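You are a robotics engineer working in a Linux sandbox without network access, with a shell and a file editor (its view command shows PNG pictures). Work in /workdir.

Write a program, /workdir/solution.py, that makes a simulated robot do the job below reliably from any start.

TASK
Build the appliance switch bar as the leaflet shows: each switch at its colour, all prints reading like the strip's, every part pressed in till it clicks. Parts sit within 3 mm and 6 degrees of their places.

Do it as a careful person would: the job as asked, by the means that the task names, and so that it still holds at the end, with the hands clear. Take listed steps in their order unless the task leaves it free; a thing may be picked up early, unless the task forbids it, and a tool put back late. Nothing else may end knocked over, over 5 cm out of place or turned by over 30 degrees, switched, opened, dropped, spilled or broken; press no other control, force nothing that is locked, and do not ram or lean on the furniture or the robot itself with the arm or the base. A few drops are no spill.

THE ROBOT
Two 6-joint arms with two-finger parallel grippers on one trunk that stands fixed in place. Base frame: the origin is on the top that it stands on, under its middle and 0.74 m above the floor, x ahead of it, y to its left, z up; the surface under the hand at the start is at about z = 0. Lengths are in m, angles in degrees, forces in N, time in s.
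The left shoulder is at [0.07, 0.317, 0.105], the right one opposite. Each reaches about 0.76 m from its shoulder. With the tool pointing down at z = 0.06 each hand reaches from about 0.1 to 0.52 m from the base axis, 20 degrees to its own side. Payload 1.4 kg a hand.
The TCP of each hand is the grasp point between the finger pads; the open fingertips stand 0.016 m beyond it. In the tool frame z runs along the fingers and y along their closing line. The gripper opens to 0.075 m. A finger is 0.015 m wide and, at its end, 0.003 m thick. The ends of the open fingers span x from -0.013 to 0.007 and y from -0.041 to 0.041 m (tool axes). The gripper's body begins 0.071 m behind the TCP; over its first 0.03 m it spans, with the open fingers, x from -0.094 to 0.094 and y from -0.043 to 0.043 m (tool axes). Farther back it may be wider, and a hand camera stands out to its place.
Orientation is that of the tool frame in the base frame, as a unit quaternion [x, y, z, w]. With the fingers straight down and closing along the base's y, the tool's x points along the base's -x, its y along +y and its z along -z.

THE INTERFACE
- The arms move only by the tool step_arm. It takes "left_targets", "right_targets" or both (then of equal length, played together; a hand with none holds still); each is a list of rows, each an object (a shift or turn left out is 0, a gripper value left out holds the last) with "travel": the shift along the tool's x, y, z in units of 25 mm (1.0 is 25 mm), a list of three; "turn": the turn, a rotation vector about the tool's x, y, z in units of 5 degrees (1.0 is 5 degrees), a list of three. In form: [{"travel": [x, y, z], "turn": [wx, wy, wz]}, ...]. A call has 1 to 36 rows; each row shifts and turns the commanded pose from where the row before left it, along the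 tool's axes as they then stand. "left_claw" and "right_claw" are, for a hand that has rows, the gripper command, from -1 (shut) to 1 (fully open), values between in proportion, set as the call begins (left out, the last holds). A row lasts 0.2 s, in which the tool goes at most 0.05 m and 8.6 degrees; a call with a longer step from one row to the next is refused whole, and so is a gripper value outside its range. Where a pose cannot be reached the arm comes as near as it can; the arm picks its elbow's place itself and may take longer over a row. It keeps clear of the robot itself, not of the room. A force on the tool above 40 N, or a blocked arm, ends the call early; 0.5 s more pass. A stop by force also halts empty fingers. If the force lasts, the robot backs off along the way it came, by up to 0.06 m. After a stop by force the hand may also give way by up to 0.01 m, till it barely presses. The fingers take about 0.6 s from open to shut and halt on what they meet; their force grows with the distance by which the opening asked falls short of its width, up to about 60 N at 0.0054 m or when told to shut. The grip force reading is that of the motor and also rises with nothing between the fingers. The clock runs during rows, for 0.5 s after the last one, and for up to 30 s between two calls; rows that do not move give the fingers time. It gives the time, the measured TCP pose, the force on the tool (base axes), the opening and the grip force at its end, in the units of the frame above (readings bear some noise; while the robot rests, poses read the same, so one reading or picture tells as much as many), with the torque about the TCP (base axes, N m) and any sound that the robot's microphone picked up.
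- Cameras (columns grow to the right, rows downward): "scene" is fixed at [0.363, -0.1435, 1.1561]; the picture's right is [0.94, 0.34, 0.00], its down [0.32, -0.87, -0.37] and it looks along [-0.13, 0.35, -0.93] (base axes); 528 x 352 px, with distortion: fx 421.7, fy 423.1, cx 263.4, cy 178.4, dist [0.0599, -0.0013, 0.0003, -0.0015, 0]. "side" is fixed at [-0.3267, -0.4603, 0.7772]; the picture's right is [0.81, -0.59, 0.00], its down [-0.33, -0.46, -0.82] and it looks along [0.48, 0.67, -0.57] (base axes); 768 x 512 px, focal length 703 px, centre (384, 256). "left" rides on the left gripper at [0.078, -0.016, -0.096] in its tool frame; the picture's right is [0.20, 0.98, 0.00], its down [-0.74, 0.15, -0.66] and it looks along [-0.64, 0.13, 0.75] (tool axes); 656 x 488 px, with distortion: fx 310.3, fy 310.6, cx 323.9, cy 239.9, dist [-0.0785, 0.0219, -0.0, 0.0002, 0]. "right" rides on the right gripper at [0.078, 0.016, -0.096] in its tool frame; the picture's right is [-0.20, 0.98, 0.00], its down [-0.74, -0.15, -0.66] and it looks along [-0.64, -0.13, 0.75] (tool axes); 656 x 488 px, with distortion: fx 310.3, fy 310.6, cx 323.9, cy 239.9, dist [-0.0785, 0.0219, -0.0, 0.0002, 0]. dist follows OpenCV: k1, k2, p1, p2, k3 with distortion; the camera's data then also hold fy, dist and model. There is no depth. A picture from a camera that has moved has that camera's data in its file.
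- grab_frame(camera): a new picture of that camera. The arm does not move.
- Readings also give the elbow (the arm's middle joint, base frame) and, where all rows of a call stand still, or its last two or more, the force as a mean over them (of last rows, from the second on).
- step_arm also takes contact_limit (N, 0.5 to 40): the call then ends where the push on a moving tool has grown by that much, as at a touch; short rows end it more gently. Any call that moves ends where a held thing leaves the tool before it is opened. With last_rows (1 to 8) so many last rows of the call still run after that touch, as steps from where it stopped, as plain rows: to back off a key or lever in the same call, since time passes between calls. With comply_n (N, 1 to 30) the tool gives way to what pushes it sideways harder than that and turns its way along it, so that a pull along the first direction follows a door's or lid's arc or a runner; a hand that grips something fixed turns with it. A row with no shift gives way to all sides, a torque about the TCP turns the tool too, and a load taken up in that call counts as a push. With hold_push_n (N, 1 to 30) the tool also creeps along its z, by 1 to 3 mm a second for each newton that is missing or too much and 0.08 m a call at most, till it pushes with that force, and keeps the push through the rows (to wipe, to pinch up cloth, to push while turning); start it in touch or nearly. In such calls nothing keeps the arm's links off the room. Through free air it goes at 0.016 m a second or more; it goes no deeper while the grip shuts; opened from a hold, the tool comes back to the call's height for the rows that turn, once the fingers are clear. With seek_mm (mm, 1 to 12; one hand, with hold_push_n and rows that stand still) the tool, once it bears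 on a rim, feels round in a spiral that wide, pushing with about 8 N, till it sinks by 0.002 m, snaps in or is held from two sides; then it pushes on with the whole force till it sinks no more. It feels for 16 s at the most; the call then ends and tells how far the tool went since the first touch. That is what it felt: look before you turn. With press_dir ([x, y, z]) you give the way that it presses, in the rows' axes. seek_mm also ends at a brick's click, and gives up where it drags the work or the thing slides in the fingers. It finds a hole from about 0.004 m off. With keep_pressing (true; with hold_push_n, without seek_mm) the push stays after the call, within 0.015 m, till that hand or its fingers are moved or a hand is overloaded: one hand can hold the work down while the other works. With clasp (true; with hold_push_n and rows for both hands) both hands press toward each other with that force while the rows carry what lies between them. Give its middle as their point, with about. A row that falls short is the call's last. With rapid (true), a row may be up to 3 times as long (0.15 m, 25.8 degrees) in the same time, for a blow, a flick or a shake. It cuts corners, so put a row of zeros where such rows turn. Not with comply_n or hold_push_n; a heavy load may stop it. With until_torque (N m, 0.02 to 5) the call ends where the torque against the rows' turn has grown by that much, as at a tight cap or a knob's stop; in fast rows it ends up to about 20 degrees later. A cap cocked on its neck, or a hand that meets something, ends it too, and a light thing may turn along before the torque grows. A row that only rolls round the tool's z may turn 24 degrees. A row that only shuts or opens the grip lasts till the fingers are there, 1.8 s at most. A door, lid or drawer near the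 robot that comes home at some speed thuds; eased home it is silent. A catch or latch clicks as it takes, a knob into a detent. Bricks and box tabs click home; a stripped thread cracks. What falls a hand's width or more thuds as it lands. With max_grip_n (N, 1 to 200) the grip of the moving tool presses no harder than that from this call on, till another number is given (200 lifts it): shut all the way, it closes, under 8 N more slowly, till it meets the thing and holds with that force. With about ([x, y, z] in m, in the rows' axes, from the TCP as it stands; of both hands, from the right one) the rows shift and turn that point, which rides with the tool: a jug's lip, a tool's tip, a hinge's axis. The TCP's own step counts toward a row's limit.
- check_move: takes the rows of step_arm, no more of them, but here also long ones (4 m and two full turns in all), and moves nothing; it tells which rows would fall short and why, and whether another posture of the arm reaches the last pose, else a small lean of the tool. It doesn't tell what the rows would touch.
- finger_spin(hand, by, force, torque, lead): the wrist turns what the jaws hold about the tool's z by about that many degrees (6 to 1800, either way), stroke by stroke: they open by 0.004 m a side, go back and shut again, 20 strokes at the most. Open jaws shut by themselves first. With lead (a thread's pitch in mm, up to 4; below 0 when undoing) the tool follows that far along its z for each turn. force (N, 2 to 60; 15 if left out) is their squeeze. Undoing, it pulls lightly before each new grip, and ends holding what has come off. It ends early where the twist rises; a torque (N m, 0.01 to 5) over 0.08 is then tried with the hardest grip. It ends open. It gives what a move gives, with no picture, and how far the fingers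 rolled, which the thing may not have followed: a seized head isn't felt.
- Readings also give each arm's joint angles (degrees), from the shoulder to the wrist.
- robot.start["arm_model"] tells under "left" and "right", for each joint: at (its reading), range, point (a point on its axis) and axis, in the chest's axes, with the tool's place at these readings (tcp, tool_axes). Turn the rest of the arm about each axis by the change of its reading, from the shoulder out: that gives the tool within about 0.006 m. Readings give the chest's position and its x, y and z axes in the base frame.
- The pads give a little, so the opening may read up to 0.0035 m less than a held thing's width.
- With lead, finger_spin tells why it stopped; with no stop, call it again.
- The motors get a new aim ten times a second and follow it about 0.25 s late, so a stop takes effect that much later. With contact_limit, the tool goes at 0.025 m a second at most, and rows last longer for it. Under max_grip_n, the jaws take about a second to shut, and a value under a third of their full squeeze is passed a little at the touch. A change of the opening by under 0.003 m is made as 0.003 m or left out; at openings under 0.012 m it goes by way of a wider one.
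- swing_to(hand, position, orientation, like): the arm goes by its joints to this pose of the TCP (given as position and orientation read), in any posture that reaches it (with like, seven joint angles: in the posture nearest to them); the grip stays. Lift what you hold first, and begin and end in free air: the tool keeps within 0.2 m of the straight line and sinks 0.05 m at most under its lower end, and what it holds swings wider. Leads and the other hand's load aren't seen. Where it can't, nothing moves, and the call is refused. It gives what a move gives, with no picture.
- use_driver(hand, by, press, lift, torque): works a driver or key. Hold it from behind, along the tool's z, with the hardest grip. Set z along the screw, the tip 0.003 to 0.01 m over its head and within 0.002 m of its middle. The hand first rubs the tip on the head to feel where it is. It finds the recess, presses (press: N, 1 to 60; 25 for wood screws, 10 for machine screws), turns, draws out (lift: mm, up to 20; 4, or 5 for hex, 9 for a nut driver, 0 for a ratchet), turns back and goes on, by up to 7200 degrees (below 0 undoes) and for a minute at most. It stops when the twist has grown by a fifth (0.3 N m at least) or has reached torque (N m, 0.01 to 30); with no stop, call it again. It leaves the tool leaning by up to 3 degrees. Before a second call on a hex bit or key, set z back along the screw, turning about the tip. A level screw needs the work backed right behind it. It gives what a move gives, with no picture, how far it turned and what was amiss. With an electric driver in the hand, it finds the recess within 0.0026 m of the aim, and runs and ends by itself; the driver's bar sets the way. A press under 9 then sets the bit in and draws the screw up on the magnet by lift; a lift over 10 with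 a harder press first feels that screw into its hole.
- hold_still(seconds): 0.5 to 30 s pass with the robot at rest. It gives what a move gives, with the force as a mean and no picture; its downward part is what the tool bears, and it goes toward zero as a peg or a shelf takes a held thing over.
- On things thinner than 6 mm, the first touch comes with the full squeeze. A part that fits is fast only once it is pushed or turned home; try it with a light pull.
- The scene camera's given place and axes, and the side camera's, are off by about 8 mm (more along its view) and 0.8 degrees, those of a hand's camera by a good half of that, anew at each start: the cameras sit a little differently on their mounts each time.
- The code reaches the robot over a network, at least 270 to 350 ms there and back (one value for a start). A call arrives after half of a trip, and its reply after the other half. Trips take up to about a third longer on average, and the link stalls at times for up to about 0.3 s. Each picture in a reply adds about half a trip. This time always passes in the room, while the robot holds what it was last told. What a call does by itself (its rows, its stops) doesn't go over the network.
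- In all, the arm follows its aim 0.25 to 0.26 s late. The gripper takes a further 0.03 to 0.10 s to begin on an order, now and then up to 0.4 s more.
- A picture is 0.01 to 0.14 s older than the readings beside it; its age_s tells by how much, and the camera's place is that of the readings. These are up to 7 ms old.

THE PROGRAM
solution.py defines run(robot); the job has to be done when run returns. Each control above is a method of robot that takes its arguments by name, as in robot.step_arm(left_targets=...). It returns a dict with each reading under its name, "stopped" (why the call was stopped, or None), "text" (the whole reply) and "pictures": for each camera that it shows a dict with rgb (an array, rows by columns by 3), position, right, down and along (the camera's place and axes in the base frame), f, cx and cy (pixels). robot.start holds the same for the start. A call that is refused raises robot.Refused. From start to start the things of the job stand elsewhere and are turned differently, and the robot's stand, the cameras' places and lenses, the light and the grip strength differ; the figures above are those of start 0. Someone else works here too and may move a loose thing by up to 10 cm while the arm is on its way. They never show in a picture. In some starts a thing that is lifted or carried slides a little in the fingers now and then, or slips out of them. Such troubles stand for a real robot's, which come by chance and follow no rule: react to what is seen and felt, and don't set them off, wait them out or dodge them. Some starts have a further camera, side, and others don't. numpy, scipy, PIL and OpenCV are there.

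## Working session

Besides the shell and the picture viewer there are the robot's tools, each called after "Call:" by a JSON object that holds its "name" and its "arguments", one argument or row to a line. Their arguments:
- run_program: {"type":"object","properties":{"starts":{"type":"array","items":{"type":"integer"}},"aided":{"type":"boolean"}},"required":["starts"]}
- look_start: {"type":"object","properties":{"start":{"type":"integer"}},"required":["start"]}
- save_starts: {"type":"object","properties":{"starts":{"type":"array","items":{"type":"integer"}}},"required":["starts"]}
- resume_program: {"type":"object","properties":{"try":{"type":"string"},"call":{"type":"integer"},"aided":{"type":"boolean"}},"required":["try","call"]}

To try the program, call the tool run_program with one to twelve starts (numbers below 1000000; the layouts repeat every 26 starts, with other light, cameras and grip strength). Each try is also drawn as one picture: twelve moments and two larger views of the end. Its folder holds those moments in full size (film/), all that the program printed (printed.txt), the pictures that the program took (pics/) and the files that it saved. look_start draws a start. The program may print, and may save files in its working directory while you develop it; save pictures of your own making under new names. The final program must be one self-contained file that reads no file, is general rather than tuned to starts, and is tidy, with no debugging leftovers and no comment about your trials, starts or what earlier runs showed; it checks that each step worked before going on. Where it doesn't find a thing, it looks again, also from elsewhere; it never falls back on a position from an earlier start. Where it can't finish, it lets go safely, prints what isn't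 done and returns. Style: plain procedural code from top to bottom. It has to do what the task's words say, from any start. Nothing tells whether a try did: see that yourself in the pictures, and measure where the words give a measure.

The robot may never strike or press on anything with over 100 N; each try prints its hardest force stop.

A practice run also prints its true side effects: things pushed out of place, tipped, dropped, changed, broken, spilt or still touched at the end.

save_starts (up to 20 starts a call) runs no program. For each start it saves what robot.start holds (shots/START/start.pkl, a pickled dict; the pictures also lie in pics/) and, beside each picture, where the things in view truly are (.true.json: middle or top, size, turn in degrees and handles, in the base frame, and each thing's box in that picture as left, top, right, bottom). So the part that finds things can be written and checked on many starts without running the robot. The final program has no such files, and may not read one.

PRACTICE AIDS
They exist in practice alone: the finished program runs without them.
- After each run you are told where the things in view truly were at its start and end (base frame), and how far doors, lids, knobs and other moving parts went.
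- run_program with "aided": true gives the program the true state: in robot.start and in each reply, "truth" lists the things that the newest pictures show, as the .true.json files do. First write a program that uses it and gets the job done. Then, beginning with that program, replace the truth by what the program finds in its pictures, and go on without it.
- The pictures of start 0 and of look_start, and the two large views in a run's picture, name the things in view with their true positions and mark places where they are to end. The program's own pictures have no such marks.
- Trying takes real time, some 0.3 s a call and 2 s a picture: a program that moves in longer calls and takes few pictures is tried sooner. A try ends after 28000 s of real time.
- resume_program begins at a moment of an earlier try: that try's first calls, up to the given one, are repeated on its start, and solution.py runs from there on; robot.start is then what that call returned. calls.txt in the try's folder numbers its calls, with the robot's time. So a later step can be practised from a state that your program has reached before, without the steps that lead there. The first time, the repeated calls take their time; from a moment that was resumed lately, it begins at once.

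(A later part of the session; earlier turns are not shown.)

```bash
cd /workdir && f() { awk -v a=$2 -v b=$3 '{ if (match($0,/ v[0-9]+\]/)) { v=substr($0,RSTART+2,RLENGTH-3)+0; if (v>=a && v<=b) print } }' runs/$1/dev.txt | grep -vE "${4:-look|   part}" | cut -c1-${5:-120}; }; declare -f f > fn.sh; f 020_start9 101 104 "look|hold"; echo; f 020_start22 115 120 "look|hold|push (6|16|26|36) "; echo; f 020_start0 46 47 "look|hold|push (6|16|26|36) "; echo;  f 020_start20 129 129 "look|hold|push (6|16|26|36) "
```

```text
[501 820s v101]   line [-2.3, -0.2, 19.3, -0.5, -0.0, 0.1] True
[506 826s v102]   line [1.1, 0.1, -0.8, -0.2, 0.0, 0.4] True
[508 828s v103]   line [2.5, 0.4, 0.3, 0.1, -3.5, -0.6] True
[510 829s v104]   line [-0.0, 0.3, -0.0, 0.3, 0.1, 0.2] True
[511 832s v104]    enter 12.2 reached 12.4 [ 0.5 -0.1] [-0.2, 0.5, 1.7]
[512 833s v104]    enter -1 reached 1.0 [-0.8 -0.5] [0.4, 2.5, 4.9]
[513 834s v104]    push 6 f 6.6 moved [-0.6  0.  -0.6]
[514 835s v104]    push 11 f 11.8 moved [-0.1  0.1 -1. ]
[515 836s v104]    push 16 f 16.6 moved [-0.1 -0.2 -1.7]
[516 838s v104]    push 21 f 20.6 moved [-0.3 -0.4 -1.9]
[517 839s v104]    push 26 f 24.5 moved [-0.  -0.4 -2.1]
[518 840s v104]    push 31 f 27.8 moved [ 1.1 -2.  -3.7]
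[519 841s v104]    push 36 f 29.7 moved [ 1.2 -2.2 -5.9]
[520 842s v104]    push 41 f 35.9 moved [ 0.9 -2.3 -6.4]
[522 846s v104] TROUBLE the part did not click
[523 847s v104] PLACE fuse [-65.    0.   56.7] [0. 0. 1.] True True

[514 820s v115]   line [0.0, -0.1, 0.9, 0.4, -0.1, 0.2] True
[515 822s v115]    enter 12.2 reached 12.1 [-0.5 -0.5] [0.1, 0.4, 0.9]
[516 824s v115]    enter -1 reached -0.7 [-0.7 -0.2] [0.8, 0.9, 2.2]
[518 826s v115]    push 11 f 10.2 moved [-0.2 -0.  -1.3]
[520 828s v115]    push 21 f 19.4 moved [-0.4 -0.1 -2. ]
[522 831s v115]    push 31 f 26.3 moved [-0.3 -1.3 -4.9]
[524 833s v115]    push 41 f 34.1 moved [-0.5 -2.3 -6.9]
[526 836s v115] TROUBLE the part did not click
[527 837s v115] PLACE fuse [91.   0.  56.7] [0. 0. 1.] True True
[530 840s v116]   line [-0.2, 0.6, 18.1, -0.4, 0.3, 0.1] True
[534 844s v117]   line [-0.1, 0.8, -0.7, 0.8, 0.2, 0.1] True
[536 846s v118]   line [-0.2, -2.4, -1.6, 0.0, 0.2, -0.6] True
[538 847s v119]   line [-0.6, 0.5, 0.3, 0.9, 0.2, 0.1] True
[540 849s v120]   line [0.3, -0.4, 1.6, 1.0, -0.1, 0.0] True
[541 851s v120]    enter 12.2 reached 18.5 [-0.2  1.4] [-1.1, 3.0, 6.2]
[542 851s v120]   REPLY step_arm stopped in row 2 (left hand): it sank and bears again, or is held from two sides; the c
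[542 858s v120]    SEEK reached -0.5 [-2.2  0.8] [0.3, 0.3, 1.2]
[544 860s v120]    enter -1 reached -0.3 [-2.4  1. ] [-0.1, 0.8, 0.6]
[546 862s v120]    push 11 f 11.7 moved [-0.7 -0.2 -1.1]
[548 864s v120]    push 21 f 21.1 moved [-0.  -0.6 -1.7]
[550 866s v120]    push 31 f 26.7 moved [-0.1 -2.3 -5.5]
[553 871s v120] TROUBLE the part did not click
[554 872s v120] PLACE fuse [260.    0.   22.2] [0. 0. 1.] False True

[225 400s v46]   SEATED yellow 3 0.75 [-0.3 -0.   1.8  0.6 -0.1 -0.1]
[225 400s v46] PRESS yellow 0
[232 408s v47]    push 11 f 11.4 moved [-1.2  0.1 -0.6]
[234 409s v47]   REPLY step_arm None | ['heard: snap'] ['heard']
[234 410s v47]    push 21 f 18.3 moved [-0.7  0.  -2. ]
[236 414s v47] PICK module at [ -4.5 -78.   11.6] left cost 12 from [ 1. -0.  0.] x [0. 1. 0.]

[640 1003s v129]   line [0.3, 0.4, 0.4, 1.0, -0.7, 0.3] True
[641 1005s v129]    enter 12.2 reached 20.6 [ 0.8 -0.3] [-0.1, -1.3, 11.9]
[642 1005s v129]   REPLY step_arm stopped in row 2 (left hand): it sank and bears again, or is held from two sides; the 
[642 1016s v129]    SEEK reached 1.2 [-0.1 -1.2] [0.5, -0.5, 1.4]
[644 1018s v129]    enter -1 reached 1.2 [ 0.1 -1.2] [2.0, -0.9, 3.3]
[646 1020s v129]    push 11 f 13.7 moved [ 0.1 -0.3 -0.5]
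[648 1022s v129]    push 21 f 22.0 moved [-0.3 -0.6 -1. ]
[650 1024s v129]    push 31 f 26.4 moved [-0.8 -2.8 -5.4]
[653 1029s v129] TROUBLE the part did not click
[654 1030s v129] PLACE fuse [39.   0.  56.7] [0. 0. 1.] True True
```

```bash
cd /workdir && . ./fn.sh; f 020_start23 25 29 "look|   part" 200; echo; f 020_start0 31 38 "look|   part|refit|hold" 200; echo; f 020_start20 134 140 "look|   part|refit|hold" 200
```

```text
[107 157s v25]   hold 0.95 0.95 n 311 w 53.2 [-0. -0.  0. -0. -0. -0.]
[107 157s v25]   line [-1.5, -0.2, 0.4, 0.6, 0.9, -0.2] True
[108 159s v25]    enter -1 reached 1.5 [1.1 0. ] [-0.1, 0.5, 6.4]
[109 160s v25]    push 6 f 7.3 moved [ 1.5 -0.  -0.2]
[110 162s v25]    push 11 f 12.9 moved [ 1.6 -0.1 -1.3]
[111 162s v25]   REPLY step_arm None | ['heard: snap'] ['heard']
[111 162s v25]    push 16 f 16.0 moved [ 1.3 -0.  -2.2]
[112 164s v25]   FITTED grid 3 of 3
[114 168s v25] PICK blue at [  47.3 -132.4   10.2] left cost 1 from [ 1.  -0.  -0.1] x [0.1 0.  1. ]
[115 168s v25]   REFUSED [  1. -23. 140.  70.   6. -31.] goal [  1. -24. 138.  74.   6. -31.]
[115 168s v25] TROUBLE no clear way for the arm
[116 170s v25] PICK blue at [  47.3 -132.4   10.2] left cost 1 from [ 1.  -0.  -0.2] x [0.2 0.  1. ]
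[119 175s v26]   refit True 0.89 blue [ 1.1 -1.4  1.6  0.4  0.2  0.5]
[120 178s v26]   arrive [0.3 1.4 8.2] dq [-0.1 -0.7 -1.6  2.3  0.1  0.1] q [  4. -12. 142.  66.  10. -26.] gap [7.9] [-1.0, 1.3, 15.3]
[120 178s v26] TROUBLE the fingers did not get round the part
[122 182s v26] PICK blue at [  49.3 -133.    11.5] left cost 1 from [ 1.  -0.  -0.2] x [0.2 0.  1. ]
[125 188s v27]   refit True 0.87 blue [-0.1 -0.1 -0.   0.1  0.  -0.1]
[126 190s v27]   arrive [-0.5 -0.1  8.3] dq [ 0.2 -1.  -1.4  2.4 -0.   0.4] q [  5. -12. 142.  66.  10. -26.] gap [7.5] [-1.1, 4.7, 14.1]
[126 190s v27] TROUBLE the fingers did not get round the part
[128 194s v27] PICK blue at [  49.3 -133.    11.4] left cost 8 from [ 1.  -0.  -0.2] x [0.2 0.  1. ]
[131 203s v28]   refit True 0.92 blue [-0.  -0.  -0.   0.   0.1  0. ]
[132 205s v28]   arrive [-0.2  0.5  6.6] dq [-0.1 -0.6 -1.2  1.9 -0.1 -0.1] q [  4. -12. 142.  66.  10. -27.] gap [8.1] [-0.5, 2.5, 10.7]
[134 207s v28] TROUBLE the fingers did not get round the part
[136 211s v28] PICK blue at [  49.3 -132.9   11.3] left cost 1 from [ 1.  -0.  -0.2] x [0.2 0.  1. ]
[139 220s v29]   refit True 0.90 blue [0.  0.  0.  0.1 0.1 0. ]
[140 223s v29]   arrive [-0.3  0.8  8.4] dq [ 0.2 -0.9 -1.5  2.4  0.1  0.1] q [  5. -12. 142.  66.  10. -26.] gap [8.] [-1.2, 4.4, 14.9]
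[140 223s v29] TROUBLE the fingers did not get round the part
[142 226s v29] PICK blue at [  49.3 -133.    11.3] left cost 8 from [ 1.  -0.  -0.2] x [0.2 0.  1. ]

[128 204s v31]   line [-1.1, 0.1, -0.5, 0.9, 0.9, -0.2] True
[129 206s v31]    enter -1 reached 1.7 [ 1.2 -0.4] [0.7, 0.2, 5.8]
[130 207s v31]    push 6 f 6.4 moved [ 0.3 -0.1  0.2]
[131 208s v31]    push 11 f 13.9 moved [ 0.8 -0.2 -1.4]
[132 209s v31]    push 16 f 16.0 moved [ 0.3 -0.2 -1.7]
[133 209s v31]   REPLY step_arm None | ['heard: snap'] ['heard']
[133 210s v31]    push 21 f 22.0 moved [ 0.7 -0.1 -2.5]
[134 212s v31]   FITTED grid 3 of 3
[136 216s v31] PICK yellow at [-181.7 -108.5   10.7] left cost 0 from [ 0.7 -0.   0.7] x [-0.7  0.   0.7]
[137 216s v31]   REFUSED [ 81. -32. 153.  32.  34.  50.] goal [ 84. -36. 147.  44.  35.  54.]
[137 216s v31] TROUBLE no clear way for the arm
[138 218s v31] PICK yellow at [-181.7 -108.5   10.7] left cost 1 from [ 0.7 -0.   0.7] x [-0.7  0.   0.7]
[142 225s v32]   REPLY step_arm None | ["left hand out of reach, approached as far as the arm can: row 6 (row 6: the arm would meet the robot's body; short by 0.004 m and 0.0 degrees)"] ['left hand ou
[142 227s v32]   arrive [ 1.3 -2.7  6.4] dq [ 0.5 -0.8 -1.4  2.9 -0.1  0.7] q [ 75. -29. 150.  33.  27.  46.] gap [5.4] [-0.4, 0.2, 0.7]
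[142 227s v32] TROUBLE the fingers did not get round the part
[145 232s v32] PICK yellow at [-180.6 -106.7   11.3] left cost 1 from [ 0.7 -0.   0.7] x [-0.7  0.   0.7]
[149 238s v33]   REPLY step_arm None | ["left hand out of reach, approached as far as the arm can: row 6 (row 6: the arm would meet the robot's body; short by 0.003 m and 0.0 degrees)"] ['left hand ou
[149 241s v33]   arrive [ 1.9 -3.2  6.7] dq [ 0.7 -1.  -1.3  3.   0.1  0.5] q [ 75. -29. 150.  33.  27.  46.] gap [4.5] [-0.4, -0.4, 1.8]
[149 241s v33] TROUBLE the fingers did not get round the part
[152 245s v33] PICK yellow at [-181.  -106.3   11.2] left cost 1 from [ 0.7 -0.   0.7] x [ 0.7  0.  -0.7]
[153 245s v33]   REFUSED [ 105.  -31.  154.   50.   36. -100.] goal [ 105.  -31.  154.   50.   36. -100.]
[153 245s v33] TROUBLE no clear way for the arm
[155 256s v33] PICK yellow at [-181.  -106.3   11.2] left cost 1 from [ 0.7 -0.   0.7] x [-0.7  0.   0.7]
[159 267s v34]   REPLY step_arm None | ["left hand out of reach, approached as far as the arm can: row 5 (row 5: the arm would meet the robot's body; short by 0.003 m and 0.0 degrees)"] ['left hand ou
[159 269s v34]   arrive [ 1.1 -2.9  6.7] dq [ 0.9 -0.7 -1.5  3.   0.5  0.8] q [ 75. -29. 150.  33.  27.  46.] gap [4.6] [-1.7, 0.0, 1.6]
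[159 269s v34] TROUBLE the fingers did not get round the part
[162 273s v34] PICK yellow at [-181.  -106.2   11.2] left cost 0 from [ 1.  -0.   0.1] x [-0.1  0.   1. ]
[166 287s v35]   arrive [ 1.   0.5 -0.5] dq [-0.3 -0.1  0.2 -0.1 -0.1  0. ] q [ 53.   0. 127.  52.  -1.  31.] gap [12.1] [-0.7, -0.6, 0.7]
[167 289s v35]   grip [ 0.6 -0.2 -0.5] w 37.0 of 38 59.1
[169 290s v36] PLACE yellow [-260.  -140.    12.3] [1.  0.  0.1] False True
[173 296s v37]   down [-0.1 -1.1 -0.4] [0.4, 0.3, 2.9]
[175 300s v37] PICK yellow at [-260.5 -141.4   11.7] left cost 1 from [ 0.6 -0.   0.8] x [ 0.8  0.  -0.6]
[179 317s v38]   arrive [-2.8 -4.  12.8] dq [ 0.8 -1.1 -1.5  3.1  0.4  0.2] q [107.  29. 113.  64.  42. -54.] gap [13.2] [-6.3, -2.1, 12.3]
[179 317s v38] TROUBLE the fingers did not get round the part
[181 321s v38] PICK yellow at [-259.4 -140.3   11. ] left cost 0 from [ 0.7 -0.   0.7] x [ 0.7  0.  -0.7]

[668 1042s v134]   line [-2.0, -0.3, -0.6, -0.2, -0.1, 0.0] True
[669 1044s v134]    enter 12.2 reached 13.6 [0.5 0.8] [1.1, -0.4, 1.3]
[670 1045s v134]    enter -1 reached 1.2 [1.2 0.6] [0.5, -0.9, 2.7]
[671 1046s v134]    push 6 f 7.5 moved [ 0.1 -0.1 -0.4]
[672 1047s v134]    push 11 f 12.5 moved [-0.2 -0.3 -1.2]
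[673 1047s v134]   REPLY step_arm None | ['heard: snap'] ['heard']
[673 1048s v134]    push 16 f 16.4 moved [ 0.2 -0.2 -1.6]
[674 1050s v134]   FITTED fuse 10 of 10
[676 1054s v134] NOGRASP module [ 349.1 -265.7   18.8] 1
[676 1054s v134] PICK module at [283.8  -0.9  12.5] left cost 1 from [ 0.7 -0.   0.7] x [ 0.7  0.  -0.7]
[680 1066s v135]   arrive [-1.9  1.4  8.8] dq [ 0.3 -1.  -0.9  1.9 -0.3  0.4] q [-28.  31. 101.  59.  36. -70.] gap [14.5] [-0.4, 2.5, 7.3]
[680 1066s v135] TROUBLE the fingers did not get round the part
[682 1070s v135] NOGRASP module [ 349.1 -265.7   18.8] 2
[682 1070s v135] PICK module at [284.2  -1.8  11.6] left cost 1 from [ 0.7 -0.   0.7] x [-0.7  0.   0.7]
[685 1086s v136] PICK fuse at [285.4  -3.   12.5] left cost 1 from [ 0.7 -0.   0.7] x [ 0.7  0.  -0.7]
[689 1101s v137]   arrive [-1.4  0.6  7.2] dq [ 0.1 -0.8 -0.8  1.7 -0.4  0.3] q [-28.  30. 101.  59.  35. -70.] gap [14.2] [1.0, 1.9, 6.9]
[689 1101s v137] TROUBLE the fingers did not get round the part
[691 1105s v137] PICK fuse at [282.9  -0.4  12.2] left cost 1 from [ 0.7 -0.   0.7] x [ 0.7  0.  -0.7]
[695 1118s v138]   arrive [-1.3  1.8  7.4] dq [ 0.4 -0.8 -0.6  1.3 -0.  -0. ] q [-28.  30. 101.  59.  35. -71.] gap [14.3] [1.1, 0.9, 6.6]
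[695 1118s v138] TROUBLE the fingers did not get round the part
[697 1121s v138] PICK fuse at [284.5  -1.1  12.4] left cost 1 from [ 0.7 -0.   0.7] x [ 0.7  0.  -0.7]
[701 1135s v139]   arrive [-0.9  1.8  7.3] dq [ 0.2 -1.  -0.5  1.1 -0.2 -0.1] q [-28.  30. 101.  58.  36. -70.] gap [14.3] [1.7, 2.8, 8.8]
[701 1135s v139] TROUBLE the fingers did not get round the part
[703 1139s v139] PICK fuse at [284.1  -1.6  12.5] left cost 1 from [ 0.7 -0.   0.7] x [-0.7  0.   0.7]
[707 1158s v140]   arrive [-0.2  0.6 -0. ] dq [ 0.2  0.   0.  -0.1  0.1  0.1] q [-40.  22. 102.  58.  36.  96.] gap [10.4] [-0.5, -0.3, 1.2]
[708 1159s v140]   grip [-0.3  0.5 -0.6] w 37.1 of 38 53.9
```

```bash
cd /workdir && cat > solution.py <<'E'
import cv2
def run(robot):
    for c in ('scene', 'side', 'left'):
        try: cv2.imwrite('k_%s.png' % c, robot.grab_frame(camera=c)['pictures'][c]['rgb'][:, :, ::-1])
        except robot.Refused: pass
E
sed -n 1,3p runs/020_start20/calls.txt; grep -E "^ *(679|680|681)\b" runs/020_start20/calls.txt | cut -c1-150
```

```text
1 1.1 s swing_to
2 5.5 s step_arm
3 6.6 s swing_to
679 1063.6 s grab_frame
680 1066.3 s step_arm
681 1067.3 s step_arm
```

Call:
{"name": "resume_program", "arguments": {
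  "try": "020_start0",
  "call": 179
}}

```text
start 0: the program ran to its end; ended at 319 s after 3 calls; force stops 0; side effects: none; picture: runs/023_start0/film.png
truly, at the start (base frame, m): cable grommet middle [0.185, 0.033, 0.008], turned 79.0 degrees; cable grommet middle [0.432, -0.024, 0.008], turned 90.0 degrees; grid frame middle [0.42, 0.465, 0.017], turned -90.0 degrees; red oven switch module middle [0.191, 0.104, 0.012], turned -147.0 degrees; blue fridge switch module middle [0.323, 0.581, 0.012], turned 138.0 degrees; green washer switch module middle [0.203, 0.317, 0.012], turned 142.0 degrees; yellow hood switch module middle [0.181, 0.491, 0.012], turned 23.0 degrees; fuse module middle [0.257, 0.553, 0.012], turned -120.0 degrees; fuse module middle [0.4, 0.696, 0.012], turned 71.0 degrees; fuse module middle [0.306, -0.003, 0.012], turned 74.0 degrees; fuse module middle [0.442, 0.626, 0.012], turned -115.0 degrees; clip-on face plate middle [0.42, 0.155, 0.017], turned -90.0 degrees; red tap valve middle [0.415, -0.25, 0.035], turned -90.0 degrees; cross handle middle [0.33, -0.265, 0.007], turned -100.0 degrees; blue tap valve middle [0.415, -0.18, 0.035], turned -90.0 degrees; spout bush middle [0.33, -0.175, 0.011], turned -90.0 degrees
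truly, at the end (base frame, m): cable grommet middle [0.285, 0.25, 0.024], turned 137.0 degrees; cable grommet middle [0.285, 0.37, 0.024], turned 76.0 degrees; grid frame middle [0.285, 0.31, 0.053], turned -90.0 degrees; red oven switch module middle [0.191, 0.104, 0.012], turned -147.0 degrees; blue fridge switch module middle [0.323, 0.581, 0.012], turned 138.0 degrees; green washer switch module middle [0.203, 0.317, 0.012], turned 142.0 degrees; yellow hood switch module middle [0.148, 0.569, 0.012], turned -9.0 degrees; fuse module middle [0.257, 0.553, 0.012], turned -120.0 degrees; fuse module middle [0.4, 0.696, 0.012], turned 71.0 degrees; fuse module middle [0.306, -0.003, 0.012], turned 74.0 degrees; fuse module middle [0.442, 0.626, 0.012], turned -115.0 degrees; clip-on face plate middle [0.42, 0.155, 0.017], turned -90.0 degrees; pillar base ring middle [0.245, -0.275, 0.004], turned -90.0 degrees; cross handle middle [0.33, -0.265, 0.007], turned -100.0 degrees; blue index button middle [0.245, -0.2, 0.008], turned -90.0 degrees; spout bush middle [0.33, -0.175, 0.011], turned -90.0 degrees
```

Call:
{"name": "resume_program", "arguments": {
  "try": "020_start23",
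  "call": 120
}}

```text
start 23: the program ran to its end; ended at 180 s after 3 calls; force stops 0; side effects: grid frame is still touched; picture: runs/024_start23/film.png
truly, at the start (base frame, m): cable grommet middle [0.13, 0.156, 0.008], turned 106.0 degrees; cable grommet middle [0.208, 0.163, 0.008], turned -177.0 degrees; grid frame middle [0.42, 0.465, 0.017], turned -90.0 degrees; red oven switch module middle [0.2, 0.039, 0.012], turned 72.0 degrees; blue fridge switch module middle [0.156, 0.263, 0.012], turned 30.0 degrees; green washer switch module middle [0.198, 0.353, 0.012], turned -84.0 degrees; yellow hood switch module middle [0.358, 0.693, 0.012], turned -165.0 degrees; fuse module middle [0.311, 0.548, 0.012], turned -12.0 degrees; fuse module middle [0.211, 0.453, 0.012], turned -83.0 degrees; fuse module middle [0.286, 0.071, 0.012], turned -97.0 degrees; fuse module middle [0.139, 0.576, 0.012], turned -169.0 degrees; clip-on face plate middle [0.421, 0.156, 0.017], turned -90.0 degrees; red tap valve middle [0.415, -0.25, 0.035], turned -90.0 degrees; cross handle middle [0.33, -0.265, 0.007], turned -100.0 degrees; blue tap valve middle [0.415, -0.18, 0.035], turned -90.0 degrees; spout bush middle [0.33, -0.175, 0.011], turned -90.0 degrees
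truly, at the end (base frame, m): cable grommet middle [0.285, 0.25, 0.024], turned -177.0 degrees; grid frame middle [0.285, 0.31, 0.053], turned -90.0 degrees; red oven switch module middle [0.2, 0.039, 0.012], turned 72.0 degrees; blue fridge switch module middle [0.156, 0.263, 0.012], turned 30.0 degrees; green washer switch module middle [0.198, 0.353, 0.012], turned -84.0 degrees; yellow hood switch module middle [0.358, 0.693, 0.012], turned -165.0 degrees; fuse module middle [0.311, 0.548, 0.012], turned -12.0 degrees; fuse module middle [0.211, 0.453, 0.012], turned -83.0 degrees; fuse module middle [0.286, 0.071, 0.012], turned -97.0 degrees; fuse module middle [0.139, 0.576, 0.012], turned -169.0 degrees; clip-on face plate middle [0.421, 0.156, 0.017], turned -90.0 degrees; pillar base ring middle [0.245, -0.275, 0.004], turned -90.0 degrees; cross handle middle [0.33, -0.265, 0.007], turned -100.0 degrees; blue index button middle [0.245, -0.2, 0.008], turned -90.0 degrees; spout bush middle [0.33, -0.175, 0.011], turned -90.0 degrees; red tap valve middle [0.415, -0.25, 0.035], turned -90.0 degrees
```

```bash
cd /workdir; ls; wc -l src/*; cat mk.sh; ls runs/023_start0 runs/024_start23
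```

```text
__pycache__
_rs.py
a1.py
a2.py
a3.py
a4.py
a5.py
cal.pkl
chk.py
dev.py
dv.py
e1.py
e2.py
e3.py
e4.py
e5.py
e6.py
ed.py
ef.py
en.py
fing.pkl
fn.sh
k1.py
kin0.py
lg.sh
m1.py
m10.py
m11.py
m2.py
m3.py
m4.py
m4.txt
m5.py
m6.py
m7.py
m8.py
m9.py
mk.sh
modfit.pkl
mont.py
mp.py
pg.py
pics
pv.py
pz.py
rs.py
runs
scan2.pkl
seed.py
shots
sm.py
solution.py
src
start0
t1.py
t10.py
t11.py
t12.py
t13.py
t14.py
t15.py
t16.py
t17.py
t18.py
t19.py
t2.py
t20.py
t21.py
t22.py
t23.py
t24.py
t25.py
t26.py
t27.py
t3.py
t4.py
t5.py
t6.py
t7.py
t8.py
t9.py
tr.py
v
x1.py
x2.py
x3.py
x4.py
x5.py
x6.py
x7.py
x8.py
  236 src/1_geometry.py
  361 src/2_arm.py
  399 src/3_vision.py
  128 src/4_search.py
  132 src/5_planning.py
  223 src/6_handling.py
  172 src/7_job.py
 1651 total
#!/bin/bash
# mk.sh [extra files]: builds solution.py with the development hooks
cat src/[1-9]*.py "$@" dev.py > solution.py && python -m py_compile solution.py && wc -l solution.py
runs/023_start0:
calls.txt
film
film.png
k_left.png
k_scene.png
k_side.png
pics
printed.txt
solution.py

runs/024_start23:
calls.txt
film
film.png
k_left.png
k_scene.png
k_side.png
pics
printed.txt
solution.py
```

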